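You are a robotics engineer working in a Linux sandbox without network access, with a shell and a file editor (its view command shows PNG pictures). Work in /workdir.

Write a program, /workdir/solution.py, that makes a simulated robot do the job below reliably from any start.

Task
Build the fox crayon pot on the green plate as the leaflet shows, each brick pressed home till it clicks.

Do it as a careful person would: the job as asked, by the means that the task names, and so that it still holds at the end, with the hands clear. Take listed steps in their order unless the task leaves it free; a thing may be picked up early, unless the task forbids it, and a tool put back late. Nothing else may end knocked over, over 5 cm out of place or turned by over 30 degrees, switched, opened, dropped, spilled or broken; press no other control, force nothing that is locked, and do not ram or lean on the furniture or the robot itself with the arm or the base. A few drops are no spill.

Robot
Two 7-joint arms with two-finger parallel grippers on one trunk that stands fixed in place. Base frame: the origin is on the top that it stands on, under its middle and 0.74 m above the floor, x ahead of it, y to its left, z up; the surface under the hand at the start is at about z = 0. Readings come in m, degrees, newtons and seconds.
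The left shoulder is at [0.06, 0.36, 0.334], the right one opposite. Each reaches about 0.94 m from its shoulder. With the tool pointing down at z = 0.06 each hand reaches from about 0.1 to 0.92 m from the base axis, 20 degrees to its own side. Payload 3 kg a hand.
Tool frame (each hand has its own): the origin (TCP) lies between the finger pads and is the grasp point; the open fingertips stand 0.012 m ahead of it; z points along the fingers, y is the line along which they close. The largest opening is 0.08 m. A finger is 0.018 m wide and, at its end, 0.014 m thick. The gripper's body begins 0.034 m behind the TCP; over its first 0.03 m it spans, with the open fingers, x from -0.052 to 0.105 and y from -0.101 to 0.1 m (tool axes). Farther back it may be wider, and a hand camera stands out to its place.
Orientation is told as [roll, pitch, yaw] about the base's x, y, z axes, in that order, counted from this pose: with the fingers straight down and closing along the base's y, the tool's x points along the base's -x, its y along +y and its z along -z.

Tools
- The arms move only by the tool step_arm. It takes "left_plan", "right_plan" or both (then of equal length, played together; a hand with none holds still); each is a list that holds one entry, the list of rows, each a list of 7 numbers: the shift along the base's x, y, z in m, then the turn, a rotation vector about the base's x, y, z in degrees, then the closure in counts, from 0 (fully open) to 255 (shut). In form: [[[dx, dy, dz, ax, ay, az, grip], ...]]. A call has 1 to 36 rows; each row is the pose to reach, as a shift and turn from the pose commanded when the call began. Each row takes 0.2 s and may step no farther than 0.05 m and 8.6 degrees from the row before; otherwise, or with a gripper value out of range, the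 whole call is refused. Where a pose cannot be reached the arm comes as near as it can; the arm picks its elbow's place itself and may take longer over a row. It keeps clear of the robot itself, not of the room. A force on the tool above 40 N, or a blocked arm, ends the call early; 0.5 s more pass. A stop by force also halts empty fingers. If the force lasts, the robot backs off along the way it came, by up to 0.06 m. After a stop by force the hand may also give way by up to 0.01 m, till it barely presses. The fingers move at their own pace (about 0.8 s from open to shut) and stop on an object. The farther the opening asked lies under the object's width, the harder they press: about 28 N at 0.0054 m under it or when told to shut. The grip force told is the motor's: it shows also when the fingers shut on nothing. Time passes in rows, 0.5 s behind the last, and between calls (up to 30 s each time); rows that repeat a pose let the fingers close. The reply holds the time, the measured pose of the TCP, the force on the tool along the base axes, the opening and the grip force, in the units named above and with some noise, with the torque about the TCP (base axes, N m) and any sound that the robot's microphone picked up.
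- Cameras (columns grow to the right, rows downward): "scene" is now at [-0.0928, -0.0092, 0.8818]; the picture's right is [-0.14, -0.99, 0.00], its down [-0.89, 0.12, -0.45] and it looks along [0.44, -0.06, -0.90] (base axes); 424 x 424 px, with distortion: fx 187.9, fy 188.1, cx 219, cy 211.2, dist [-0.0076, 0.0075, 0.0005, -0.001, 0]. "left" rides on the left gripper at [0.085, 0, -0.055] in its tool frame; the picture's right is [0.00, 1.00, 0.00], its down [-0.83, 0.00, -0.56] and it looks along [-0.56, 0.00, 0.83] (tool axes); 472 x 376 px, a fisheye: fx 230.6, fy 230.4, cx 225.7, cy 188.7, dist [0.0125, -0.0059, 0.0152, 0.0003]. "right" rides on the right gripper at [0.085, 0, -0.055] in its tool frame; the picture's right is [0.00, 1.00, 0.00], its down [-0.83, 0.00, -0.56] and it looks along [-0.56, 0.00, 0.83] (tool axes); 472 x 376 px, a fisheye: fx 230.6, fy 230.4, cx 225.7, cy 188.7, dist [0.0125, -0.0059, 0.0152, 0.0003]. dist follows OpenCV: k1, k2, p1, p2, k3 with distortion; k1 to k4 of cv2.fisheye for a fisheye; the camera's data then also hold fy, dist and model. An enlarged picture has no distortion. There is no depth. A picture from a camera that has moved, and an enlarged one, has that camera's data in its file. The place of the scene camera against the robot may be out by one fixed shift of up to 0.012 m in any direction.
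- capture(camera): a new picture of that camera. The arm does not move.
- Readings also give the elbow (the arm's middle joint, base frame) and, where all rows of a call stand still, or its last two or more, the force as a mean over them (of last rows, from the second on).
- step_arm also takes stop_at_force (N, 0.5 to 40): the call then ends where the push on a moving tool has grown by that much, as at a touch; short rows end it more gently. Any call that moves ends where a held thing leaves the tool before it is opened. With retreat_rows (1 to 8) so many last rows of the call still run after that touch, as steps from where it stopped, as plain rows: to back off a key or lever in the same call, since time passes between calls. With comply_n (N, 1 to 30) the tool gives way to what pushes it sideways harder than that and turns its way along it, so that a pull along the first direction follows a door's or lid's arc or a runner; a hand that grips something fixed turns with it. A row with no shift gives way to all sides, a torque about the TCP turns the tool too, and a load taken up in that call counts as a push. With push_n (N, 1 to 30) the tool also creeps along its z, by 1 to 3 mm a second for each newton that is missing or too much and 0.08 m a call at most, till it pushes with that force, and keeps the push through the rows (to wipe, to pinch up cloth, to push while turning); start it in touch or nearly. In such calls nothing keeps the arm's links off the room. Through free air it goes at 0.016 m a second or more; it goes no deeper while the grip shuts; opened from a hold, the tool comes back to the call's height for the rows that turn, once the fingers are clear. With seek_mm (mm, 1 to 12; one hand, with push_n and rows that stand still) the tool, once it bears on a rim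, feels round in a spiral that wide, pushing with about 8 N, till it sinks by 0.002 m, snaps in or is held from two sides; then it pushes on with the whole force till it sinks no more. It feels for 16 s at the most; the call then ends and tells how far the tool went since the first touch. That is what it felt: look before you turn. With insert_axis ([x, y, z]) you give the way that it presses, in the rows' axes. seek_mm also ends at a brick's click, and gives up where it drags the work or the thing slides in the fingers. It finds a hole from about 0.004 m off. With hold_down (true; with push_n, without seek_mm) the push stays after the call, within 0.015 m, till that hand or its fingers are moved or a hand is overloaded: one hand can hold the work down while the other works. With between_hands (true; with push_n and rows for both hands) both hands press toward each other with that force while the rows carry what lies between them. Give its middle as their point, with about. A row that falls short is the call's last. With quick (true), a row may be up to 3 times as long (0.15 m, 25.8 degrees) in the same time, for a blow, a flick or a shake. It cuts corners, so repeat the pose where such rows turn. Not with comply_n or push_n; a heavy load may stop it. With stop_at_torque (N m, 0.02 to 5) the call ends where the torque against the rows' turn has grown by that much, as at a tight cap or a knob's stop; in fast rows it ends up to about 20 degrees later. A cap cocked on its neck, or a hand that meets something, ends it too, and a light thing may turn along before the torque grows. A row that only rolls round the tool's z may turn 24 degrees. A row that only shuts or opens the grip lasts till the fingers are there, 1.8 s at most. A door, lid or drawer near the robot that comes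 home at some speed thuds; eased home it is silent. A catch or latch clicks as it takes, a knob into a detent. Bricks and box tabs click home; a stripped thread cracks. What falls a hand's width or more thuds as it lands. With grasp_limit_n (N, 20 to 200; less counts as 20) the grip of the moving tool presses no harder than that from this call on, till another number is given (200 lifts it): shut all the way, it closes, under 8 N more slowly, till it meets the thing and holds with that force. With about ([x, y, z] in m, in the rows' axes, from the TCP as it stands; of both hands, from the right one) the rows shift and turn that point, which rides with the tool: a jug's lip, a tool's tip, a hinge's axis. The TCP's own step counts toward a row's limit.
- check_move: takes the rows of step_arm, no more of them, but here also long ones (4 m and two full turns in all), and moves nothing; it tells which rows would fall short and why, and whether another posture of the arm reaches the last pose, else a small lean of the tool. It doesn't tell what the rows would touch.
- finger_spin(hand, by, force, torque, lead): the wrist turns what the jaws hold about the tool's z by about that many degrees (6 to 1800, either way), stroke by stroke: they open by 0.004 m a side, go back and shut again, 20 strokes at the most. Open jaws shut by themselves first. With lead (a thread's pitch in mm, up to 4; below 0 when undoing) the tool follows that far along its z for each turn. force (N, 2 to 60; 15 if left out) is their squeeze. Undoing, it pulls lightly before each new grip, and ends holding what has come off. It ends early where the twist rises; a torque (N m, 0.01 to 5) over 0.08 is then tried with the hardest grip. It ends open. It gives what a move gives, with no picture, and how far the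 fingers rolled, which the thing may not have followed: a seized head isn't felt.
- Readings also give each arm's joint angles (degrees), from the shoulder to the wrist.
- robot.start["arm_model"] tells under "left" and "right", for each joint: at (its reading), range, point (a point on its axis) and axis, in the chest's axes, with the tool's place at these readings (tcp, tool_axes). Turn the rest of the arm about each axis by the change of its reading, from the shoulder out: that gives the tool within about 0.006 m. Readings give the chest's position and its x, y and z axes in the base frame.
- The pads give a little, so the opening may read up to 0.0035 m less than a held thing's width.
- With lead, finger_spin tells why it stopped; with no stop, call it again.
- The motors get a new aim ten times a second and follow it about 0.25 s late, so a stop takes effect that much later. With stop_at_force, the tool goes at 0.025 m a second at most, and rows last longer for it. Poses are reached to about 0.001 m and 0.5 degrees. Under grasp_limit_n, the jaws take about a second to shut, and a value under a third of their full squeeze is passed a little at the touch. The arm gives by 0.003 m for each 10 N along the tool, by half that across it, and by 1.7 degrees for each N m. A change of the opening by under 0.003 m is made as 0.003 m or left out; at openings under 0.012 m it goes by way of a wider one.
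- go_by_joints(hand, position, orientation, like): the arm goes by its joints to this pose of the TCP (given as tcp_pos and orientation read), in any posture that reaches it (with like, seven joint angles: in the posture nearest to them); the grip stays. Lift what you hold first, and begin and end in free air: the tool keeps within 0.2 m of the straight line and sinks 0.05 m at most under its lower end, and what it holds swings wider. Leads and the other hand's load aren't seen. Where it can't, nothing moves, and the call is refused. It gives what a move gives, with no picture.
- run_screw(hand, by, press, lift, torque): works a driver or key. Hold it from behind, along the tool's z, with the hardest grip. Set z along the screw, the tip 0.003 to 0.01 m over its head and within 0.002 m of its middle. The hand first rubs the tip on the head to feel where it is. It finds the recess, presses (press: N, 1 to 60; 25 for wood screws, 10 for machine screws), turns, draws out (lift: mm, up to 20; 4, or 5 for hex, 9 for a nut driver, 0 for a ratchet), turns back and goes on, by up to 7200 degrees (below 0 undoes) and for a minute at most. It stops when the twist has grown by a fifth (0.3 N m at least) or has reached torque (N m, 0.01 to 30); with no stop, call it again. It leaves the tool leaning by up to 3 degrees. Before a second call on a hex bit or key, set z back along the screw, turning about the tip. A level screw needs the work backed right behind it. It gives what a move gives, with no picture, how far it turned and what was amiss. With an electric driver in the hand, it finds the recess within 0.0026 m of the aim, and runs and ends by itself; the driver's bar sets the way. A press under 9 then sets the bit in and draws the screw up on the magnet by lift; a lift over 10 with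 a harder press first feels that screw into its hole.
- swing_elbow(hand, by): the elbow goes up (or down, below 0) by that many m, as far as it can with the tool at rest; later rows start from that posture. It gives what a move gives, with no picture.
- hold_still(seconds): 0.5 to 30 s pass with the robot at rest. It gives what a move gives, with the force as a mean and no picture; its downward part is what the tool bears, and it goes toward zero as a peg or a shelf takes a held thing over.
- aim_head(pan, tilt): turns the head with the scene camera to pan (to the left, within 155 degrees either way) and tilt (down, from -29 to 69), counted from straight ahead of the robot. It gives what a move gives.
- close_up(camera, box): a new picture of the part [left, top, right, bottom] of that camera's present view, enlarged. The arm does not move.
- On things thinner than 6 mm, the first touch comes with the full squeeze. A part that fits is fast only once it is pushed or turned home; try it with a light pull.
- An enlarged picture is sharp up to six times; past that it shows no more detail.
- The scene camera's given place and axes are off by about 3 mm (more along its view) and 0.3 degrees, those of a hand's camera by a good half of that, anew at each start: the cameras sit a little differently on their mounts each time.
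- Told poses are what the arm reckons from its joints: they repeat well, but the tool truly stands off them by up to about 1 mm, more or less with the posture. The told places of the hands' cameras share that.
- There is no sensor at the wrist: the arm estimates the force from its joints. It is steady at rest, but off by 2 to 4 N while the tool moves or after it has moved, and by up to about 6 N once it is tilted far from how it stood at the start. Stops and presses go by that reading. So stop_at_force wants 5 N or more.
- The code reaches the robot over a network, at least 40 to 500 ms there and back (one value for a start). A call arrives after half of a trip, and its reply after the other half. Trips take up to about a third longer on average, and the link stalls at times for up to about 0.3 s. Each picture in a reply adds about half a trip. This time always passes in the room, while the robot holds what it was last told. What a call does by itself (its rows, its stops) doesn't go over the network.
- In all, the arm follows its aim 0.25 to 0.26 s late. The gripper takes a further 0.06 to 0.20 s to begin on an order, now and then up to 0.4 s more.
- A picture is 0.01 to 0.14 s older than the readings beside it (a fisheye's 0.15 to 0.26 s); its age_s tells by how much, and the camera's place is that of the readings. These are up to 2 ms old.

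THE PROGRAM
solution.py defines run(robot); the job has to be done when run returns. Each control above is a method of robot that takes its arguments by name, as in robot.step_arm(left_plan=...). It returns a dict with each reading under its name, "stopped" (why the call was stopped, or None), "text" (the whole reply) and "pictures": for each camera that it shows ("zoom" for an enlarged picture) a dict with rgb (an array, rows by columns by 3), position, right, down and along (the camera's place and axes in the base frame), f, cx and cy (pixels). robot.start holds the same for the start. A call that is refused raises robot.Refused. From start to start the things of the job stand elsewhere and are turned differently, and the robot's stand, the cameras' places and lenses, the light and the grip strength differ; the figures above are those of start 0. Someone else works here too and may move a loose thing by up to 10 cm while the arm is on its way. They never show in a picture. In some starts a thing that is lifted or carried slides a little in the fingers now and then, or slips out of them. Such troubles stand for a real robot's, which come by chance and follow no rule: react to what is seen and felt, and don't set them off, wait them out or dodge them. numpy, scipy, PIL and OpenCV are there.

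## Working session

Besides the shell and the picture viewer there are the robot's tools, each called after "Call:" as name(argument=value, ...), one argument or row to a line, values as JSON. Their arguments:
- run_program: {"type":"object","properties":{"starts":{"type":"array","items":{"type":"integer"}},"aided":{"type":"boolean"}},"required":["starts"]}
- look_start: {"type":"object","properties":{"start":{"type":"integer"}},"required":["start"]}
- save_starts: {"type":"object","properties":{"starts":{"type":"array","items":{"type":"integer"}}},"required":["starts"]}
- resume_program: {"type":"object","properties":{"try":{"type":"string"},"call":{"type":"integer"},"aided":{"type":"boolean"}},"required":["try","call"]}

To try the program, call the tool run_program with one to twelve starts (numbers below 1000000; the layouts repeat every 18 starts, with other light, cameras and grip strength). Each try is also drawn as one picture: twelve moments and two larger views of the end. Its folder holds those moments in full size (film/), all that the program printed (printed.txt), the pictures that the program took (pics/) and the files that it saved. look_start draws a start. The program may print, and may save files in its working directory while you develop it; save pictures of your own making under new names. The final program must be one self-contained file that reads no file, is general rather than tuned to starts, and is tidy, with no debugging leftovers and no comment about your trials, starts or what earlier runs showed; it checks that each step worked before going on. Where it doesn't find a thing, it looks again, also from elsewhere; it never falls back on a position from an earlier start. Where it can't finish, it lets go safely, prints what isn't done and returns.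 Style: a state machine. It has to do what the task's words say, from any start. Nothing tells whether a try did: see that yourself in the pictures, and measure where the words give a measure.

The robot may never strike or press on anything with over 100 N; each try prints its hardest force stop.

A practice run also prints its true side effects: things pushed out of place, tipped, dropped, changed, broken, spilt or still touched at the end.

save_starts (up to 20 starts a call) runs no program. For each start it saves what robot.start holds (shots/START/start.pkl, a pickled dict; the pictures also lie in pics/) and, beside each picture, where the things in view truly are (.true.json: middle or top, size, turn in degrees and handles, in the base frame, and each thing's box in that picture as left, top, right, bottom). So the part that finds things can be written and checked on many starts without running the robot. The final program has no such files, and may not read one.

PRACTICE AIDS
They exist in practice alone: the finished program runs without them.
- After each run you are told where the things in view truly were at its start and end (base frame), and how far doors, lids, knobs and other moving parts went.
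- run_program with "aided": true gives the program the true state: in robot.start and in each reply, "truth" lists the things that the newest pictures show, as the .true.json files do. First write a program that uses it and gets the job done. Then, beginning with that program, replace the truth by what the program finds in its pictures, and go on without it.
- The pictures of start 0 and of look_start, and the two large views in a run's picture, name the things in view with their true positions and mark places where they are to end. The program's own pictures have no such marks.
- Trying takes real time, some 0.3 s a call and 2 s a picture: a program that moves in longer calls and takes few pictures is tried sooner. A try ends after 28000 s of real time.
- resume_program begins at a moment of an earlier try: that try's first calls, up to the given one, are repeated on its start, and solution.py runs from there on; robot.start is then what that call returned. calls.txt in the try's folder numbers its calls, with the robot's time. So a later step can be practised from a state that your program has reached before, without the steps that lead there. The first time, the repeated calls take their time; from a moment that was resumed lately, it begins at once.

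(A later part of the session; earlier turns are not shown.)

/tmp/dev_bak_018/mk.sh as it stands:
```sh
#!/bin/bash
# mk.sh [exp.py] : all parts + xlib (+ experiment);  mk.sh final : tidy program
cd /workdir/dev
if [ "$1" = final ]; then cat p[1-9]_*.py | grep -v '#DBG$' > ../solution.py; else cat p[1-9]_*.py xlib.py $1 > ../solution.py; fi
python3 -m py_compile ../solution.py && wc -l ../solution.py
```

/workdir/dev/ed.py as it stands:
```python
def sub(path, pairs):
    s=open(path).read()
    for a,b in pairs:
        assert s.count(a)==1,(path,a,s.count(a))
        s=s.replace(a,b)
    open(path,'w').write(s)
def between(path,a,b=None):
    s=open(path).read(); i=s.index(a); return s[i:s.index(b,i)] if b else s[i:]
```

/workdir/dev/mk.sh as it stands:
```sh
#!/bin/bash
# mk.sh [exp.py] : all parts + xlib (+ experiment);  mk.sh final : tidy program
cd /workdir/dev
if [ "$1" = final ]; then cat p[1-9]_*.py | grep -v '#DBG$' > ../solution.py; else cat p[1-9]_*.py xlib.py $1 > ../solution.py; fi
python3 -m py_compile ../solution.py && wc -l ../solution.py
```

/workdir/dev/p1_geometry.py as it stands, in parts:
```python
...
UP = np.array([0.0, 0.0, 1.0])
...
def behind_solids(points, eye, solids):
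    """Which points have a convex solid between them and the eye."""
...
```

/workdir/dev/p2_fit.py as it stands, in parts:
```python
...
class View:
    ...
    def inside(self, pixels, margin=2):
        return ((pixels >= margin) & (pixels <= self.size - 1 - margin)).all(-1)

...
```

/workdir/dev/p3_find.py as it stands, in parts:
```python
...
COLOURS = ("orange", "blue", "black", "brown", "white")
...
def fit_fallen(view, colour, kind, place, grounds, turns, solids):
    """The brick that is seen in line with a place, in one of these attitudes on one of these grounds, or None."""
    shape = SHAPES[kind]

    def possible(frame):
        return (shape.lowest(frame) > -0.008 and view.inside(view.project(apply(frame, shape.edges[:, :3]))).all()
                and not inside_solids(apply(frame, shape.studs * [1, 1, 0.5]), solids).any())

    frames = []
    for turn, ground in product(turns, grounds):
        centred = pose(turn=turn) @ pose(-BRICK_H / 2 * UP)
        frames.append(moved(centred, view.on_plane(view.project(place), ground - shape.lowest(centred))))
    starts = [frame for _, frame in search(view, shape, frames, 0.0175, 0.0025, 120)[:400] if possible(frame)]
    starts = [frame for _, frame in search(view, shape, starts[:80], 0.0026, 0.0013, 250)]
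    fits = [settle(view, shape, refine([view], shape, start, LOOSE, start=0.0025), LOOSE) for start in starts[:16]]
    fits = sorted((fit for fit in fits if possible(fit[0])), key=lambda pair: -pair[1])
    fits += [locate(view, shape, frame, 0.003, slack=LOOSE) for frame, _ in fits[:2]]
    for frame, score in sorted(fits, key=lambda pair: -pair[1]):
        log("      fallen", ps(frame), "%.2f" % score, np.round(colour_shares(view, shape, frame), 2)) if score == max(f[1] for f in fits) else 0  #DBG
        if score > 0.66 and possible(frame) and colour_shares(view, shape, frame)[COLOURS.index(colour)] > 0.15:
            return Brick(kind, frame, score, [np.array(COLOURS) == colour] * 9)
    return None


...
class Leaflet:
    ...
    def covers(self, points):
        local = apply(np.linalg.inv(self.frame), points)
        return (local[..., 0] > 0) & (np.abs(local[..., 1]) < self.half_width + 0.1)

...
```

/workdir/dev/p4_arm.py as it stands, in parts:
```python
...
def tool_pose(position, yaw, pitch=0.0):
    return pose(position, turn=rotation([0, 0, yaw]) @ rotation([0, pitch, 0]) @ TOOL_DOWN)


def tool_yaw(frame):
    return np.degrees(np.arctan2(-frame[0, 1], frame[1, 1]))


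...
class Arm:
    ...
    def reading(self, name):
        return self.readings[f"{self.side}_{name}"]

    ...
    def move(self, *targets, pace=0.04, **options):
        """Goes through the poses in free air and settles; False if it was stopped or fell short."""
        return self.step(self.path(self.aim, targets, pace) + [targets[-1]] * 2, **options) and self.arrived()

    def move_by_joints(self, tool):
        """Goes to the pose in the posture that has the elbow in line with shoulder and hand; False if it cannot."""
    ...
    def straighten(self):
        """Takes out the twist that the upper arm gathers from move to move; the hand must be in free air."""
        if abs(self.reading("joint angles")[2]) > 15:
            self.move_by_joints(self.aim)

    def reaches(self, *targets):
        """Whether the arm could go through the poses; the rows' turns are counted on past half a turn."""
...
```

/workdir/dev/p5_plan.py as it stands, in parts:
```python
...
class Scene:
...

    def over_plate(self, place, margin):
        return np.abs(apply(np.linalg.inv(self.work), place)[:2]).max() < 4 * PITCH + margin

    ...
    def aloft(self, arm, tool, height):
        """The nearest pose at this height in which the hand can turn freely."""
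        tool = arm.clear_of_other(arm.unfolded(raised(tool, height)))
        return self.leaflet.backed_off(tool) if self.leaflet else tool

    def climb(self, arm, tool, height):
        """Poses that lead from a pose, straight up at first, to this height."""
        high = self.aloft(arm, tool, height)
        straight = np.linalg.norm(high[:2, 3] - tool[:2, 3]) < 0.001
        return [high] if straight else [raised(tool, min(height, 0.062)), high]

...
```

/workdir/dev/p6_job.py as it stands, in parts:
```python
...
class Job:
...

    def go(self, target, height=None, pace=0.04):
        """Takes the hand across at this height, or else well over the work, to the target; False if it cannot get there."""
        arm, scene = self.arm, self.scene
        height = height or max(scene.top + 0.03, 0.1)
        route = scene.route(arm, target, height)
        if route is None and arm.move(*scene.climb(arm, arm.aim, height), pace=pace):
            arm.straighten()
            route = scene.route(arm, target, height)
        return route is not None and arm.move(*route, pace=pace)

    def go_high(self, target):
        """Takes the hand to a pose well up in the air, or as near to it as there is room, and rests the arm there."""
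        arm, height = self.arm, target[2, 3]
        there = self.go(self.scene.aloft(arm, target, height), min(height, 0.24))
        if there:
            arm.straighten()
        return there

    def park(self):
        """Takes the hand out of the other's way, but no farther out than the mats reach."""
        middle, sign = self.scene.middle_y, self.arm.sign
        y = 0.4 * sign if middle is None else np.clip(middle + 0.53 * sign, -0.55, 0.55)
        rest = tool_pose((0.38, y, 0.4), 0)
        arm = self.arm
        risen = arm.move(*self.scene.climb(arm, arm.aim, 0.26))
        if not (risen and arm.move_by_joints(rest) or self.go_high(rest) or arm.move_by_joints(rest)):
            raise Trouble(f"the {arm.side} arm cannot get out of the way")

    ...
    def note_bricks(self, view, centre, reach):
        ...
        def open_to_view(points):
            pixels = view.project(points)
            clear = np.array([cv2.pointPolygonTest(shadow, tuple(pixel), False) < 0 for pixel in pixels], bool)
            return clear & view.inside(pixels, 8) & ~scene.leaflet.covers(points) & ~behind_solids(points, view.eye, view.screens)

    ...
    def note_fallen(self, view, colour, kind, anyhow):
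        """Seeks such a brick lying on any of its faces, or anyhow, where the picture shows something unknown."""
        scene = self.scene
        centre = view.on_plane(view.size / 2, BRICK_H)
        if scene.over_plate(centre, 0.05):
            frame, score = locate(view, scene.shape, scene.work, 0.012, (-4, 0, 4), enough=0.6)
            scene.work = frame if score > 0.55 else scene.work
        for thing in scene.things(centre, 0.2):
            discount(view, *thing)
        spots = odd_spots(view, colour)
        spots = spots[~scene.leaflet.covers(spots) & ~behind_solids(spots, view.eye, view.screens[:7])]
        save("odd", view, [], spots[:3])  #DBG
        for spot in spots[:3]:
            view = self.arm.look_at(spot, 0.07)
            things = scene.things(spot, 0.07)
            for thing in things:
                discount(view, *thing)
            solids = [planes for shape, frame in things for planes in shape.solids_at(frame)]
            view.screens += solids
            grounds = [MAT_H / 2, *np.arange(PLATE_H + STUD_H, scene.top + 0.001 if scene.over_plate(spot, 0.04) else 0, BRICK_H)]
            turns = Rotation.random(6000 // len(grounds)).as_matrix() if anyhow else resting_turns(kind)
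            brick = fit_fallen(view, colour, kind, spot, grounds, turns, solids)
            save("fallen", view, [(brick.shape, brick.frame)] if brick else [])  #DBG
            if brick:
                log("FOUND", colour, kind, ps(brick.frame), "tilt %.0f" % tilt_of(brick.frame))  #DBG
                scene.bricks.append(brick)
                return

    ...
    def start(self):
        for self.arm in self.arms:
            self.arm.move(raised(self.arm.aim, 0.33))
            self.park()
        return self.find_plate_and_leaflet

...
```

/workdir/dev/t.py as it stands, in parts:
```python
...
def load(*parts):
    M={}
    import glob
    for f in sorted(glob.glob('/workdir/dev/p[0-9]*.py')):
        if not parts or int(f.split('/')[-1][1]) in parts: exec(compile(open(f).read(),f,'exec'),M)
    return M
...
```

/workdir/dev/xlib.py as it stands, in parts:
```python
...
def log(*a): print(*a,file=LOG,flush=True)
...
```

```bash
cd /workdir/dev; cat xlib.py exp_drop.py sab.sh an.sh ed.py; ls ../runs | tail -20; tail -40 ../runs/022_start2/log.txt
```

```text
import time
LOG=open('log.txt','w'); T0=time.time(); NPIC=[0]; ELB={'left':0.4,'right':0.4}
def log(*a): print(*a,file=LOG,flush=True)
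def ps(T): return '(%.2f %.2f %.2f) y%.2f t(%.2f %.2f)'%(*(T[:3,3]*1000),yaw_of(T),np.degrees(np.arcsin(T[0,2])),np.degrees(np.arcsin(T[1,2])))
def st(a,r):
    miss=np.linalg.norm(a.pose[:3,3]-a.aim[:3,3])*1000
    f=a.reading('force'); e=a.reading('elbow')[1]*a.sign
    if e>ELB[a.side]+0.02: ELB[a.side]=e; log('      elbow',a.side,a.reading('elbow'),a.reading('tcp_pos'))
    if r['stopped'] or r.get('heard') or miss>2.5 or np.linalg.norm(f)>7:
        log('      ',r['clock'],a.side,a.reading('tcp_pos'),'miss %.1f'%miss,'F',f,'w',a.opening,r.get('heard') or '',(r['stopped'] or '')[:150],a.reading('joint angles') if miss>5 else '')
def save(name,view,items,pts=None,s=1.5):
    im=cv2.resize(np.clip(view.rgb[:,:,::-1]*1.2,0,255).astype(np.uint8),None,fx=s,fy=s,interpolation=cv2.INTER_CUBIC)
    P=[apply(T,seen_edges(view,shape,T,5000)[0][:,:3]) for shape,T in items]+([pts] if pts is not None else [])
    for k,q in enumerate(P):
        for p in view.project(q):
            cv2.circle(im,tuple(np.rint(((p+0.5)*s-0.5)*16).astype(int).tolist()),10,(255,0,255) if k!=1 else (255,255,0),-1,cv2.LINE_AA,4)
    NPIC[0]+=1; cv2.imwrite('%03d_%s.jpg'%(NPIC[0],name),im); log('      pic %03d'%NPIC[0]) if 0 else None

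_carry = Job.carry
_done = set()
def carry(self):
    arm, scene = self.arm, self.scene
    if scene.count in _done:
        return _carry(self)
    _done.add(scene.count)
    rng = np.random.default_rng(int(abs(scene.middle_y) * 1e5) + scene.count)
    way = scene.seating(arm, np.linalg.inv(self.held), self.plan.hold.width, 0.0003)
    if way is None:
        return _carry(self)
    self.seat = way[1]
    hover = self.hover()
    part = rng.choice([0.3, 0.5, 0.7, 0.8, 0.9, 1.0])
    spot = hover.copy(); spot[:2, 3] = part * hover[:2, 3] + (1 - part) * arm.aim[:2, 3]
    if part < 0.75:
        spot = tool_pose(spot[:3, 3] + 0.02 * UP, arm.bearing(spot[:3, 3])[1], rng.choice([-30, 40, 50]))
    ok = self.go(spot, spot[2, 3], CARRYING_PACE)
    log("SABOTAGE", scene.count, part, ok, ps(arm.pose @ self.held))
    arm.set_fingers(self.plan.hold.width + 0.01)
    return self.slipped
Job.carry = carry
#!/bin/bash
grep -nE 'SABOTAGE|LOST|FOUND|fallen|^grasp|^inspect|close|set_down \(|DONE|stopped|check |UNSEEN|BACK|^survey|> tamp|> seek' $1/log.txt | sed -E 's/  +/ /g; s/np.float64//g; s/ hand would fall short//; s/hold \(/(/; s/stretch.*//; s/([0-9]\.[0-9])[0-9]( |\)|,)/\1\2/g' | cut -c1-${W:-130} | sed -n "${2:-1,80}p"
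#!/bin/bash
# an.sh run... : anomalies only
for r in "$@"; do echo "== $r"; grep -nE 'elbow|stopped|LOST|UNSEEN|SILENT|BACK OFF|thud|pop|check |^survey|^inspect \[\]|MOVES|find_work|miss [0-9]{2}|miss [5-9]' $r/log.txt | sed -E 's/  +/ /g; s/\(the readings.*//; s/ hand would fall short//; s/the force on the tool/force/' | cut -c1-${W:-170} | head -${N:-40}; done
def sub(path, pairs):
    s=open(path).read()
    for a,b in pairs:
        assert s.count(a)==1,(path,a,s.count(a))
        s=s.replace(a,b)
    open(path,'w').write(s)
def between(path,a,b=None):
    s=open(path).read(); i=s.index(a); return s[i:s.index(b,i)] if b else s[i:]
016_start4
017_start0
017_start1
017_start2
017_start4
018_start19
018_start20
018_start3
018_start5
018_start6
018_start7
019_start0
019_start19
019_start3
019_start5
019_start6
019_start7
020_start19
021_start2
022_start2
> slipped 411s
LOST (238.18 56.61 65.19) y120.30 t(-14.57 25.49)
> seek 414s
   check left (252.61 32.08 220.00) y120.45 t(-1.44 2.45) 2 left hand would fall short: row 1, 2 (row 1: joint 1 at its end (1 is at the shoulder); short by 0.123 m and 0.0 degrees; another posture of the arm reaches the last pose
   check left (252.61 32.08 220.00) y120.45 t(-1.44 2.45) 5 left hand would fall short: row 1, 2, 3, 4, 5 (row 1: joint 1 at its end (1 is at the shoulder); short by 0.123 m and 0.0 degrees; another posture of the arm reaches the 
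       330.4 left [0.237, 0.0584, 0.1204] miss 123.2 F [0.7, 0.0, -0.1] w 0.0798   [163.6, 6.5, -96.1, 155.7, 159.7, 5.0, -149.7]
   check left (272.88 -2.40 220.00) y120.45 t(-1.44 2.45) 2 left hand would fall short: row 1, 2 (row 1: joint 1 at its end (1 is at the shoulder); short by 0.117 m and 0.0 degrees; another posture of the arm reaches the last pose
   check left (272.88 -2.40 220.00) y120.45 t(-1.44 2.45) 5 left hand would fall short: row 1, 2, 3, 4, 5 (row 1: joint 1 at its end (1 is at the shoulder); short by 0.117 m and 0.0 degrees; another posture of the arm reaches the 
       331.7 left [0.2393, 0.0554, 0.1234] miss 117.1 F [0.7, 1.0, 0.1] w 0.0798   [164.7, 6.2, -97.2, 155.1, 159.0, 4.3, -149.2]
      fallen (1404.45 -482.74 13.52) y-28.21 t(-26.32 -60.45) 0.81 [0.   0.   0.   0.   0.87]
FOUND white square (1404.45 -482.74 13.52) y-28.21 t(-26.32 -60.45) tilt 78
> choose 422s
> survey 422s
       335.3 left [0.24, 0.0537, 0.1251] miss 146.9 F [2.0, 0.2, 0.8] w 0.0798   [164.2, 6.4, -96.5, 154.7, 159.2, 3.7, -148.8]
   check left (380.00 550.00 400.00) y180.00 t(0.00 0.00) 5 left hand would fall short: row 1, 2, 3, 4, 5 (row 1: joint 1 at its end (1 is at the shoulder); short by 0.128 m and 0.0 degrees; another posture of the arm reaches the 
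   check left (380.00 550.00 400.00) y180.00 t(0.00 0.00) 6 left hand would fall short: row 1, 2, 3, 4, 5, 6 (row 1: joint 1 at its end (1 is at the shoulder); short by 0.128 m and 0.0 degrees; another posture of the arm reaches t
       336.6 left [0.2414, 0.0508, 0.1283] miss 127.7 F [1.8, -0.5, 0.7] w 0.0798   [164.8, 5.7, -97.8, 153.8, 160.7, 2.7, -151.1]
   joints left [164.8, 5.7, -97.8, 153.8, 160.7, 2.7, -151.1] -> [-31.2, -33.8, 0.5, 141.1, 0.1, 72.7, -30.9] 6.5s
   joints right [-36.5, -30.9, 69.3, 130.3, 37.0, 84.6, 13.6] -> [57.2, -10.0, -16.3, 132.7, 10.7, 72.4, 36.7] 3.5s
      elbow right [-0.0089, -0.47, 0.634] [0.3597, -0.3341, 0.2998]
   joints right [38.2, -34.7, -31.6, 149.9, -12.7, 80.9, 18.4] -> [4.7, -29.6, -0.7, 150.3, 1.2, 79.1, 3.5] 1.8s
   joints right [4.8, -29.6, -0.8, 150.3, 1.2, 79.1, 3.6] -> [-14.2, -41.9, -0.4, 146.6, -0.2, 75.2, -14.3] 1.4s
   joints left [-14.5, -29.6, 32.3, 146.1, 19.5, 80.7, 4.8] -> [25.7, -25.2, -5.1, 146.9, 5.2, 76.9, 19.4] 2.0s
   joints left [7.3, -27.4, -27.3, 145.7, -17.4, 79.4, -8.9] -> [-27.5, -24.4, 5.2, 146.2, -5.7, 76.6, -20.8] 1.9s
survey [('blackround', 1), ('blueround', 2), ('brownslope', 2), ('orangelong', 8), ('orangesquare', 3), ('whiteround', 1), ('whitesquare', 2)]
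    orange long (303.34 377.67 4.76) y86.92 t(-0.62 -0.01) 0.90 [[0.98, 0.0, 0.0, 0.01, 0.0], [0.98, 0.0, 0.0, 0.01, 0.0]]
    orange long (317.80 274.27 5.39) y88.61 t(-0.19 -0.75) 0.89 [[1.0, 0.0, 0.0, 0.01, 0.0], [1.0, 0.0, 0.0, 0.01, 0.0]]
    orange long (456.01 -188.36 3.85) y110.51 t(-0.48 -0.35) 0.88 [[0.95, 0.0, 0.0, 0.09, 0.0], [0.96, 0.0, 0.0, 0.01, 0.0], [0.96, 0.0, 0.0, 0.05, 0.0], [0.95, 0.0, 0.0, 0.01, 0.0]]
    orange long (379.92 302.96 3.96) y92.54 t(-0.20 -0.10) 0.87 [[0.93, 0.0, 0.0, 0.02, 0.01], [0.93, 0.0, 0.0, 0.02, 0.01]]
    orange long (377.52 -176.14 4.34) y91.99 t(-0.27 0.07) 0.85 [[0.94, 0.0, 0.0, 0.02, 0.0], [0.95, 0.0, 0.0, 0.02, 0.0], [0.94, 0.0, 0.0, 0.01, 0.0], [0.94, 0.0, 0.0, 0.02, 0.0]]
    orange long (245.18 258.39 5.34) y15.98 t(0.48 -0.05) 0.85 [[0.98, 0.0, 0.0, 0.02, 0.0], [0.98, 0.0, 0.0, 0.02, 0.0]]
    orange long (315.06 -170.36 5.62) y112.13 t(0.66 0.59) 0.84 [[0.99, 0.0, 0.0, 0.01, 0.0], [0.99, 0.0, 0.0, 0.01, 0.0]]
    white square (302.10 -28.03 1.60) y0.68 t(-0.33 -0.69) 0.92 [[0.0, 0.0, 0.0, 0.0, 0.95]]
    orange long (234.30 336.55 5.18) y45.06 t(0.31 0.33) 0.80 [[0.62, 0.0, 0.0, 0.15, 0.02], [0.62, 0.0, 0.0, 0.14, 0.02], [0.61, 0.0, 0.0, 0.14, 0.02], [0.61, 0.0, 0.0, 0.14, 0.02]]
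    white round (436.78 -324.15 5.95) y41.54 t(-0.79 -0.22) 0.89 [[0.0, 0.0, 0.0, 0.0, 1.0], [0.0, 0.0, 0.0, 0.0, 1.0]]
    orange square (432.67 325.51 3.28) y35.86 t(-0.59 0.22) 0.88 [[0.85, 0.0, 0.0, 0.16, 0.0], [0.84, 0.0, 0.0, 0.17, 0.0]]
    orange square (389.30 -86.51 3.19) y65.26 t(-0.03 0.14) 0.86 [[0.98, 0.0, 0.0, 0.0, 0.0], [0.87, 0.0, 0.0, 0.12, 0.01], [0.97, 0.0, 0.0, 0.06, 0.0], [0.98, 0.0, 0.0, 0.0, 0.0]]
    orange square (226.41 -233.82 5.01) y80.56 t(-0.02 -0.51) 0.86 [[0.9, 0.0, 0.0, 0.12, 0.0], [0.92, 0.0, 0.0, 0.11, 0.0], [0.9, 0.0, 0.0, 0.12, 0.0], [0.91, 0.0, 0.0, 0.11, 0.0]]
    blue round (240.69 412.25 2.41) y59.32 t(-0.48 0.28) 0.85 [[0.0, 0.97, 0.04, 0.0, 0.02], [0.0, 0.98, 0.04, 0.0, 0.02]]
    brown slope (387.75 455.38 2.89) y-133.08 t(0.98 0.67) 0.87 [[0.0, 0.0, 0.09, 0.97, 0.19], [0.0, 0.0, 0.09, 0.97, 0.19]]
```

```bash
cd /workdir; grep -nE 'SABOTAGE|joints|^> (carry|slipped|grasp|seek|set_down)|^grasp' runs/022_start2/log.txt | sed -n 1,75p | cut -c1-190; python3 - <<'E'
import pickle,glob
f=sorted(glob.glob('/workdir/shots/*/start.pkl'))[0]
s=pickle.load(open(f,'rb'))
print(s['arm_model']['left'])
E
```

```text
2:   joints left [5.5, -11.4, 4.5, 131.7, 1.0, 59.6, 9.4] -> [-7.7, -43.6, 0.3, 147.6, 0.5, 76.0, -7.5] 1.8s
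3:   joints right [10.4, -9.1, 4.6, 129.3, 0.8, 59.9, 14.5] -> [-7.9, -43.6, 0.5, 147.6, 0.4, 76.1, -7.8] 2.0s
5:   joints right [-7.9, -43.5, 0.5, 147.5, 0.4, 76.1, -7.8] -> [-6.9, -43.5, -0.2, 147.5, -0.1, 76.0, -7.2] 0.9s
6:   joints left [6.0, -19.2, 36.7, 140.2, 13.9, 56.2, 33.3] -> [42.3, -15.4, 1.8, 140.7, 0.6, 54.4, 43.7] 2.0s
11:   joints left [27.6, 3.7, 16.1, 155.0, -3.5, 21.5, -103.2] -> [38.9, 3.5, 5.3, 155.0, -1.6, 21.5, -104.6] 1.2s
14:   joints left [43.1, -18.8, 1.3, 150.3, 0.2, 48.5, -105.9] -> [-31.4, -33.8, 0.5, 141.1, 0.3, 72.7, -31.1] 3.0s
15:   joints right [20.2, 25.7, 32.5, 125.3, -23.8, 35.0, 70.2] -> [53.0, 21.6, 0.6, 126.1, -0.4, 32.5, 54.2] 1.8s
17:   joints right [27.5, 22.9, 28.7, 128.3, -20.3, 32.9, -78.4] -> [55.1, 20.0, 2.1, 128.9, -1.8, 31.1, -91.3] 1.6s
22:   joints right [28.2, -31.9, -22.5, 150.1, -8.1, 79.9, 13.5] -> [4.9, -29.4, -0.8, 150.2, 1.1, 79.2, 3.7] 1.5s
23:   joints right [5.0, -29.5, -0.9, 150.2, 1.1, 79.2, 3.7] -> [-14.1, -41.9, -0.6, 146.5, -0.3, 75.4, -14.4] 1.4s
24:   joints left [-14.6, -29.6, 32.3, 146.1, 19.6, 80.6, 4.7] -> [25.4, -25.2, -4.8, 147.0, 5.3, 76.7, 19.3] 2.0s
25:   joints left [7.0, -27.2, -26.9, 145.7, -17.4, 79.4, -8.9] -> [-27.4, -24.4, 5.3, 146.2, -5.5, 76.7, -20.8] 1.9s
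49:   joints left [16.8, 32.0, 35.0, 107.2, -23.8, 48.3, 15.1] -> [44.0, 26.8, 5.3, 108.0, -3.3, 45.3, 2.0] 1.7s
52:> grasp 107s
53:grasp left builds white long hold (0.00 0.00 20.20) y-90.00 t(0.00 0.00) w 63.7 open 72.7 stretch 0.528 wind 82
55:> carry 116s
56:SABOTAGE 0 1.0 True (337.20 88.37 42.10) y-2.00 t(-0.01 -0.20)
57:> slipped 125s
59:> seek 127s
60:   joints left [17.2, -13.5, 28.0, 150.5, 9.4, 41.9, -6.9] -> [40.7, -12.1, 4.0, 150.7, 1.2, 41.4, -0.8] 1.6s
68:> grasp 142s
69:grasp left builds white long hold (0.00 0.00 20.20) y180.00 t(0.00 0.00) w 31.7 open 47.7 stretch 0.313 wind 88
71:> carry 149s
86:> grasp 176s
87:grasp left builds white square hold (0.00 0.00 20.20) y180.00 t(0.00 0.00) w 31.7 open 47.7 stretch 0.339 wind 0
89:> carry 183s
90:SABOTAGE 1 0.3 True (286.29 24.73 67.55) y123.80 t(20.91 -32.43)
91:> slipped 190s
93:> seek 192s
104:   joints left [54.1, -22.3, -6.8, 152.3, -2.9, 54.4, 2.3] -> [-31.5, -33.9, 0.6, 141.2, 0.4, 72.6, -31.2] 3.3s
107:> grasp 300s
108:grasp right builds white square hold (0.00 0.00 20.20) y0.00 t(0.00 0.00) w 31.7 open 47.7 stretch 0.201 wind -13
110:> carry 310s
123:   joints right [-48.2, -33.3, 99.3, 118.1, 37.3, 61.9, -55.0] -> [-42.5, -45.4, 21.7, 145.9, 15.7, 77.9, -30.0] 3.1s
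124:   joints left [7.3, -16.0, 55.5, 156.1, 17.9, 48.2, -13.5] -> [55.1, -9.7, 4.9, 156.8, 1.6, 45.9, -1.3] 2.3s
127:> grasp 351s
128:grasp left MOVES white square hold (-0.00 3.87 10.60) y90.00 t(-0.00 75.52) w 31.7 open 47.7 stretch 0.280 wind -105
130:> set_down 362s
132:> seek 388s
137:> grasp 397s
138:grasp left builds white square hold (0.00 0.00 20.20) y180.00 t(0.00 0.00) w 31.7 open 47.7 stretch 0.251 wind 18
140:> carry 404s
141:SABOTAGE 2 0.3 True (238.10 56.61 65.29) y120.40 t(-14.61 25.46)
142:> slipped 411s
144:> seek 414s
159:   joints left [164.8, 5.7, -97.8, 153.8, 160.7, 2.7, -151.1] -> [-31.2, -33.8, 0.5, 141.1, 0.1, 72.7, -30.9] 6.5s
160:   joints right [-36.5, -30.9, 69.3, 130.3, 37.0, 84.6, 13.6] -> [57.2, -10.0, -16.3, 132.7, 10.7, 72.4, 36.7] 3.5s
162:   joints right [38.2, -34.7, -31.6, 149.9, -12.7, 80.9, 18.4] -> [4.7, -29.6, -0.7, 150.3, 1.2, 79.1, 3.5] 1.8s
163:   joints right [4.8, -29.6, -0.8, 150.3, 1.2, 79.1, 3.6] -> [-14.2, -41.9, -0.4, 146.6, -0.2, 75.2, -14.3] 1.4s
164:   joints left [-14.5, -29.6, 32.3, 146.1, 19.5, 80.7, 4.8] -> [25.7, -25.2, -5.1, 146.9, 5.2, 76.9, 19.4] 2.0s
165:   joints left [7.3, -27.4, -27.3, 145.7, -17.4, 79.4, -8.9] -> [-27.5, -24.4, 5.2, 146.2, -5.7, 76.6, -20.8] 1.9s
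{'at': [22.93, -6.49, 6.64, 140.13, 1.06, 46.27, 28.92], 'range': [[-164.0, 164.0], [-99.0, 99.0], [-164.0, 164.0], [6.0, 174.0], [-164.0, 164.0], [-33.0, 179.0], [-209.0, 119.0]], 'point': [[0.06, 0.36, 0.0], [0.06, 0.36, 0.0], [0.0271, 0.3739, 0.314], [0.0984, 0.3334, 0.3233], [0.3909, 0.1708, 0.1177], [0.3909, 0.1708, 0.1177], [0.4681, 0.1283, 0.0108]], 'axis': [[0.0, 0.0, -1.0], [0.3897, 0.921, 0.0], [0.104, -0.044, -0.9936], [0.4928, 0.87, 0.0131], [-0.6337, 0.3486, 0.6906], [0.4817, 0.8763, -0.0004], [-0.0006, 0.0007, 1.0]], 'slides': [False, False, False, False, False, False, False], 'tcp': [0.4681, 0.1282, -0.0892], 'tool_axes': [[-1.0, -0.0021, -0.0006], [-0.0021, 1.0, -0.0007], [0.0006, -0.0007, -1.0]]}
```

```bash
cd /workdir/dev; python3 - <<'E'
from ed import *
sub('p3_find.py',[("[np.array(COLOURS) == colour] * 9)","[np.eye(len(COLOURS))[COLOURS.index(colour)]] * 9)")])
sub('p6_job.py',[
(between('p6_job.py','    def go(self','    def go_high'),
'''    def rise(self, height, pace=0.04):
        """Takes the hand straight up. An arm that is wound up too far for that levels the hand, or changes its posture."""
        arm, scene = self.arm, self.scene
        if arm.move(*scene.climb(arm, arm.aim, height), pace=pace) or arm.readings["stopped"]:
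            return not arm.readings["stopped"]
        level = scene.aloft(arm, tool_pose(arm.aim[:3, 3], tool_yaw(arm.aim)), max(height, 0.24))
        log("   WOUND UP", arm.reading("joint angles"))  #DBG
        return arm.reaches(level) and arm.move(level, pace=pace) or arm.move_by_joints(level)

    def go(self, target, height=None, pace=0.04):
        """Takes the hand across at this height, or else well over the work, to the target; False if it cannot get there."""
        arm, scene = self.arm, self.scene
        height = height or max(scene.top + 0.03, 0.1)
        route = scene.route(arm, target, height)
        if route is None and self.rise(height, pace) and arm.straighten():
            route = scene.route(arm, target, height)
        return route is not None and arm.move(*route, pace=pace)

'''),
('''        there = self.go(self.scene.aloft(arm, target, height), min(height, 0.24))
        if there:
            arm.straighten()
        return there
''','''        return self.go(self.scene.aloft(arm, target, height), min(height, 0.24)) and arm.straighten()
'''),
('''        risen = arm.move(*self.scene.climb(arm, arm.aim, 0.26))
        if not (risen and arm.move_by_joints(rest) or''','''        if not (self.rise(0.26) and arm.move_by_joints(rest) or'''),
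('''        spots = spots[~scene.leaflet.covers(spots) & ~behind_solids(spots, view.eye, view.screens[:7])]
''','''        spots = spots[scene.on_table(spots) & ~behind_solids(spots, view.eye, view.screens[:7])
                      & (np.linalg.norm(spots - view.eye, axis=1) < 0.42)]
'''),
("view.inside(pixels, 8) & ~scene.leaflet.covers(points) &","view.inside(pixels, 8) & scene.on_table(points) &"),
])
sub('p4_arm.py',[('''the hand must be in free air."""
        if abs(self.reading("joint angles")[2]) > 15:
            self.move_by_joints(self.aim)
''','''the hand must be in free air."""
        twisted = np.abs(self.reading("joint angles"))[[2, 4]].max() > 15
        return not twisted or self.move_by_joints(self.aim) or not self.readings["stopped"]
''')])
sub('p5_plan.py',[('''    def over_plate(self''','''    def on_table(self, places):
        """Which places lie on the part of the table where a brick can be."""
        return (places[:, 0] > -0.1) & (places[:, 0] < 0.72) & (np.abs(places[:, 1] - self.middle_y) < 0.72) & ~self.leaflet.covers(places)

    def over_plate(self''')])
E
grep -n '"stopped"' p*.py; python3 - <<'E'
import pickle,glob
f=sorted(glob.glob('/workdir/shots/*/start.pkl'))[0]
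s=pickle.load(open(f,'rb'))
print(s.keys())
E
cd ../runs; grep -l 'inspect \[\]' */log.txt; grep -c LOST */log.txt | grep -v ':0'
```

```text
p4_arm.py:125:        self.aim = self.pose if reply["stopped"] else aim
p4_arm.py:127:        return not reply["stopped"]
p4_arm.py:170:        return not twisted or self.move_by_joints(self.aim) or not self.readings["stopped"]
p6_job.py:38:        if arm.move(*scene.climb(arm, arm.aim, height), pace=pace) or arm.readings["stopped"]:
p6_job.py:39:            return not arm.readings["stopped"]
dict_keys(['stopped', 'text', 'clock', 'left_tcp_pos', 'left_orientation', 'left_force', 'left_torque', 'left_gripper_width', 'left_finger_force', 'left_joint angles', 'left_elbow', 'right_tcp_pos', 'right_orientation', 'right_force', 'right_torque', 'right_gripper_width', 'right_finger_force', 'right_joint angles', 'right_elbow', 'chest position', 'chest axes', 'head pan, tilt', 'pictures', 'arm_model'])
018_start6/log.txt
018_start20/log.txt:1
020_start19/log.txt:1
021_start2/log.txt:1
022_start2/log.txt:3
```

```bash
cd /workdir/dev; python3 - <<'E'
from ed import *
sub('p6_job.py',[("if route is None and self.rise(height, pace) and","if route is None and self.rise(max(height, 0.2), pace) and")])
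E
./mk.sh exp_drop.py; grep -n -B6 -A12 'inspect \[\]' ../runs/018_start6/log.txt | cut -c1-170; ls ../runs/018_start6 | grep -v jpg
```

```text
1883 ../solution.py
264-> choose 632s
265-> grasp 632s
266-grasp left builds orange long hold (0.00 0.00 20.20) y180.00 t(0.00 0.00) w 31.7 open 47.7 stretch 0.249 wind -64
267-   close (154.05 61.23 3.12) y-2.96 t(-0.71 -1.75) 0.16 [-1.3 -1.8  2.9]
268-> choose 637s
269-> inspect 637s
270:inspect []
271-> choose 642s
272-> grasp 642s
273-grasp left builds orange long hold (0.00 0.00 20.20) y180.00 t(0.00 0.00) w 31.7 open 47.7 stretch 0.237 wind -78
274-   close (223.91 109.48 -0.43) y0.14 t(0.30 -0.11) 0.89 [-0.8 -0.7 -0.8]
275-> carry 650s
276-   measure 0.87 0.82 rel (0.39 -0.91 14.08) y-0.43 t(0.25 -0.46) held (-0.24 -0.08 -19.48) y179.85 t(-0.16 0.28) work (358.39 163.11 0.03) y-118.82 t(0.04 -0.11)
277-> enter 659s
278-   measure 0.88 0.82 rel (-0.08 -0.33 7.56) y0.01 t(-0.05 -0.17) held (-0.20 -0.18 -19.44) y179.76 t(-0.18 0.38) work (358.36 163.00 0.29) y-118.85 t(0.01 -0.11)
279-       545.3 left [0.3717, 0.1192, 0.0676] miss 2.7 F [-2.2, 1.9, 5.0] w 0.0311   
280-   measure 0.88 0.84 rel (-0.63 -0.01 3.05) y-0.24 t(0.06 -0.09) held (-0.35 -0.18 -19.40) y179.71 t(-0.18 0.32) work (357.97 163.13 0.44) y-118.65 t(0.03 -0.10)
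281-> press 668s
282-       548.9 left [0.3719, 0.1187, 0.0644] miss 2.1 F [0.9, 0.1, 5.9] w 0.0311 click  
calls.txt
film
film.png
log.txt
pics
printed.txt
solution.py
```

Call:
run_program(
  starts=[2,21,5],
)

```text
start 2: the program ran to its end; ended at 1817 s after 911 calls; force stops 0; side effects: none; picture: runs/023_start2/film.png
truly, at the start (base frame, m): green base plate middle [0.37, 0.087, 0.005], turned -92.0 degrees; white two-by-four brick middle [0.46, -0.097, 0.018], turned -102.0 degrees; white two-by-two brick middle [0.319, -0.31, 0.018], turned -136.0 degrees; white two-by-two brick middle [0.266, -0.033, 0.015], turned -17.0 degrees; orange two-by-two brick middle [0.389, -0.086, 0.018], turned -24.0 degrees; orange two-by-four brick middle [0.455, -0.189, 0.018], turned -69.0 degrees; orange two-by-four brick middle [0.318, 0.274, 0.018], turned -91.0 degrees; orange two-by-four brick middle [0.378, -0.175, 0.018], turned -88.0 degrees; orange two-by-four brick middle [0.235, 0.336, 0.018], turned 45.0 degrees; orange two-by-four brick middle [0.246, 0.258, 0.018], turned -164.0 degrees; orange two-by-four brick middle [0.316, -0.17, 0.018], turned -67.0 degrees; black round brick middle [0.439, 0.26, 0.018], turned 33.0 degrees; orange two-by-two brick middle [0.432, 0.325, 0.018], turned 36.0 degrees; orange two-by-four brick middle [0.304, 0.378, 0.018], turned 87.0 degrees; orange two-by-four brick middle [0.38, 0.302, 0.018], turned 93.0 degrees; orange two-by-two brick middle [0.227, -0.235, 0.018], turned 81.0 degrees
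truly, at the end (base frame, m): 
Stopped, as gripping the brick did not work in 14 tries. Not done: step 7: black round brick at studs (4, 1), and the 9 bricks after it.

start 21: the program ran to its end; ended at 475 s after 307 calls; force stops 0; side effects: none; picture: runs/023_start21/film.png
truly, at the start (base frame, m): green base plate middle [0.34, 0.167, 0.005], turned -87.0 degrees; white two-by-four brick middle [0.424, 0.014, 0.018], turned -116.0 degrees; white two-by-two brick middle [0.322, -0.001, 0.018], turned 128.0 degrees; white two-by-two brick middle [0.16, -0.021, 0.012], turned -151.0 degrees; orange two-by-two brick middle [0.318, -0.095, 0.018], turned 159.0 degrees; orange two-by-four brick middle [0.446, -0.18, 0.018], turned -31.0 degrees; orange two-by-four brick middle [0.309, 0.445, 0.018], turned 88.0 degrees; orange two-by-four brick middle [0.353, -0.161, 0.018], turned 147.0 degrees; orange two-by-four brick middle [0.205, 0.559, 0.016], turned -55.0 degrees; orange two-by-four brick middle [0.229, 0.372, 0.018], turned 5.0 degrees; orange two-by-four brick middle [0.471, -0.111, 0.018], turned 174.0 degrees; black round brick middle [0.382, 0.564, 0.018], turned 141.0 degrees; orange two-by-two brick middle [0.434, 0.325, 0.018], turned 81.0 degrees; orange two-by-four brick middle [0.329, 0.541, 0.018], turned 87.0 degrees; orange two-by-four brick middle [0.368, 0.363, 0.018], turned -104.0 degrees; orange two-by-two brick middle [0.219, -0.229, 0.018], turned -85.0 degrees
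truly, at the end (base frame, m): green base plate middle [0.341, 0.168, 0.005], turned -87.0 degrees; white two-by-four brick middle [0.309, 0.166, 0.018], turned 3.0 degrees; white two-by-two brick middle [0.323, 0.199, 0.018], turned -177.0 degrees; white two-by-two brick middle [0.256, 0.163, 0.016], turned -11.0 degrees; orange two-by-two brick middle [0.318, -0.095, 0.018], turned 159.0 degrees; orange two-by-four brick middle [0.446, -0.18, 0.018], turned -31.0 degrees; orange two-by-four brick middle [0.309, 0.445, 0.018], turned 88.0 degrees; orange two-by-four brick middle [0.353, -0.161, 0.018], turned 147.0 degrees; orange two-by-four brick middle [0.205, 0.559, 0.016], turned -55.0 degrees; orange two-by-four brick middle [0.229, 0.372, 0.018], turned 5.0 degrees; orange two-by-four brick middle [0.471, -0.111, 0.018], turned 174.0 degrees; black round brick middle [0.382, 0.564, 0.018], turned 141.0 degrees; orange two-by-two brick middle [0.434, 0.325, 0.018], turned 81.0 degrees; orange two-by-four brick middle [0.329, 0.541, 0.018], turned 87.0 degrees; orange two-by-four brick middle [0.368, 0.363, 0.018], turned -104.0 degrees; orange two-by-two brick middle [0.219, -0.229, 0.018], turned -85.0 degrees
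Stopped, as gripping the brick did not work in 14 tries. Not done: step 3: white square brick at studs (6, 3), and the 17 bricks after it.

start 5: the program ran to its end; ended at 886 s after 420 calls; force stops 0; side effects: none; picture: runs/023_start5/film.png
truly, at the start (base frame, m): green base plate middle [0.358, -0.061, 0.005], turned -153.0 degrees; white two-by-four brick middle [0.334, -0.38, 0.018], turned -52.0 degrees; white two-by-two brick middle [0.41, -0.423, 0.018], turned -108.0 degrees; white two-by-two brick middle [0.106, -0.216, 0.012], turned 92.0 degrees; orange two-by-two brick middle [0.355, -0.222, 0.018], turned -89.0 degrees; orange two-by-four brick middle [0.214, -0.408, 0.018], turned 6.0 degrees; orange two-by-four brick middle [0.472, 0.275, 0.018], turned -82.0 degrees; orange two-by-four brick middle [0.354, -0.3, 0.018], turned -89.0 degrees; orange two-by-four brick middle [0.293, 0.224, 0.018], turned 64.0 degrees; orange two-by-four brick middle [0.21, 0.162, 0.017], turned 115.0 degrees; orange two-by-four brick middle [0.432, -0.313, 0.018], turned -112.0 degrees; black round brick middle [0.416, 0.312, 0.018], turned -160.0 degrees; orange two-by-two brick middle [0.438, 0.193, 0.018], turned 105.0 degrees; orange two-by-four brick middle [0.316, 0.33, 0.018], turned -88.0 degrees; orange two-by-four brick middle [0.306, 0.131, 0.018], turned 86.0 degrees; orange two-by-two brick middle [0.25, -0.346, 0.018], turned 66.0 degrees
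truly, at the end (base frame, m): green base plate middle [0.359, -0.06, 0.005], turned -153.0 degrees; white two-by-four brick middle [0.331, -0.075, 0.018], turned -153.0 degrees; white two-by-two brick middle [0.187, -0.028, 0.016], turned -110.0 degrees; white two-by-two brick middle [0.33, -0.039, 0.018], turned 117.0 degrees; orange two-by-two brick middle [0.355, -0.222, 0.018], turned -89.0 degrees; orange two-by-four brick middle [0.214, -0.408, 0.018], turned 6.0 degrees; orange two-by-four brick middle [0.477, 0.284, 0.018], turned -80.0 degrees; orange two-by-four brick middle [0.355, -0.3, 0.018], turned -89.0 degrees; orange two-by-four brick middle [0.299, 0.227, 0.018], turned 66.0 degrees; orange two-by-four brick middle [0.21, 0.161, 0.016], turned 115.0 degrees; orange two-by-four brick middle [0.432, -0.313, 0.018], turned -112.0 degrees; black round brick middle [0.419, 0.319, 0.018], turned -158.0 degrees; orange two-by-two brick middle [0.445, 0.201, 0.018], turned 107.0 degrees; orange two-by-four brick middle [0.319, 0.334, 0.018], turned -86.0 degrees; orange two-by-four brick middle [0.315, 0.134, 0.018], turned 88.0 degrees; orange two-by-two brick middle [0.25, -0.346, 0.018], turned 66.0 degrees
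Stopped, as finding a lost brick did not work in 10 tries. Not done: step 3: white square brick at studs (6, 3), and the 17 bricks after it.
```

```bash
cd /workdir; W=140 dev/sab.sh runs/023_start21 1,70p; ls runs/023_start21 | grep jpg | tr '\n' ' '
```

```text
001_work.jpg 002_leaflet.jpg 003_i00.jpg 004_g00.jpg 005_lost.jpg 006_i00.jpg 007_g00.jpg 008_m00.jpg 009_m00.jpg 010_m00.jpg 011_m00.jpg 012_i01.jpg 013_g01.jpg 014_lost.jpg 015_odd.jpg 016_fallen.jpg 017_fallen.jpg 018_i01.jpg 019_g01.jpg 020_m01.jpg 021_m01.jpg 022_m01.jpg 023_m01.jpg 024_i02.jpg 025_g02.jpg 026_lost.jpg 027_odd.jpg 028_fallen.jpg 029_i02.jpg 030_i02.jpg 031_i02.jpg 032_g02.jpg 033_i02.jpg 034_g02.jpg 035_i02.jpg 036_g02.jpg 037_i02.jpg 038_g02.jpg 039_i02.jpg 040_g02.jpg 041_i02.jpg 042_g02.jpg 043_i02.jpg 044_g02.jpg 045_i02.jpg 046_g02.jpg 047_i02.jpg 048_g02.jpg 049_i02.jpg 050_g02.jpg 051_i02.jpg 052_g02.jpg 053_i02.jpg sed: -e expression #1, char 6: extra characters after command
```

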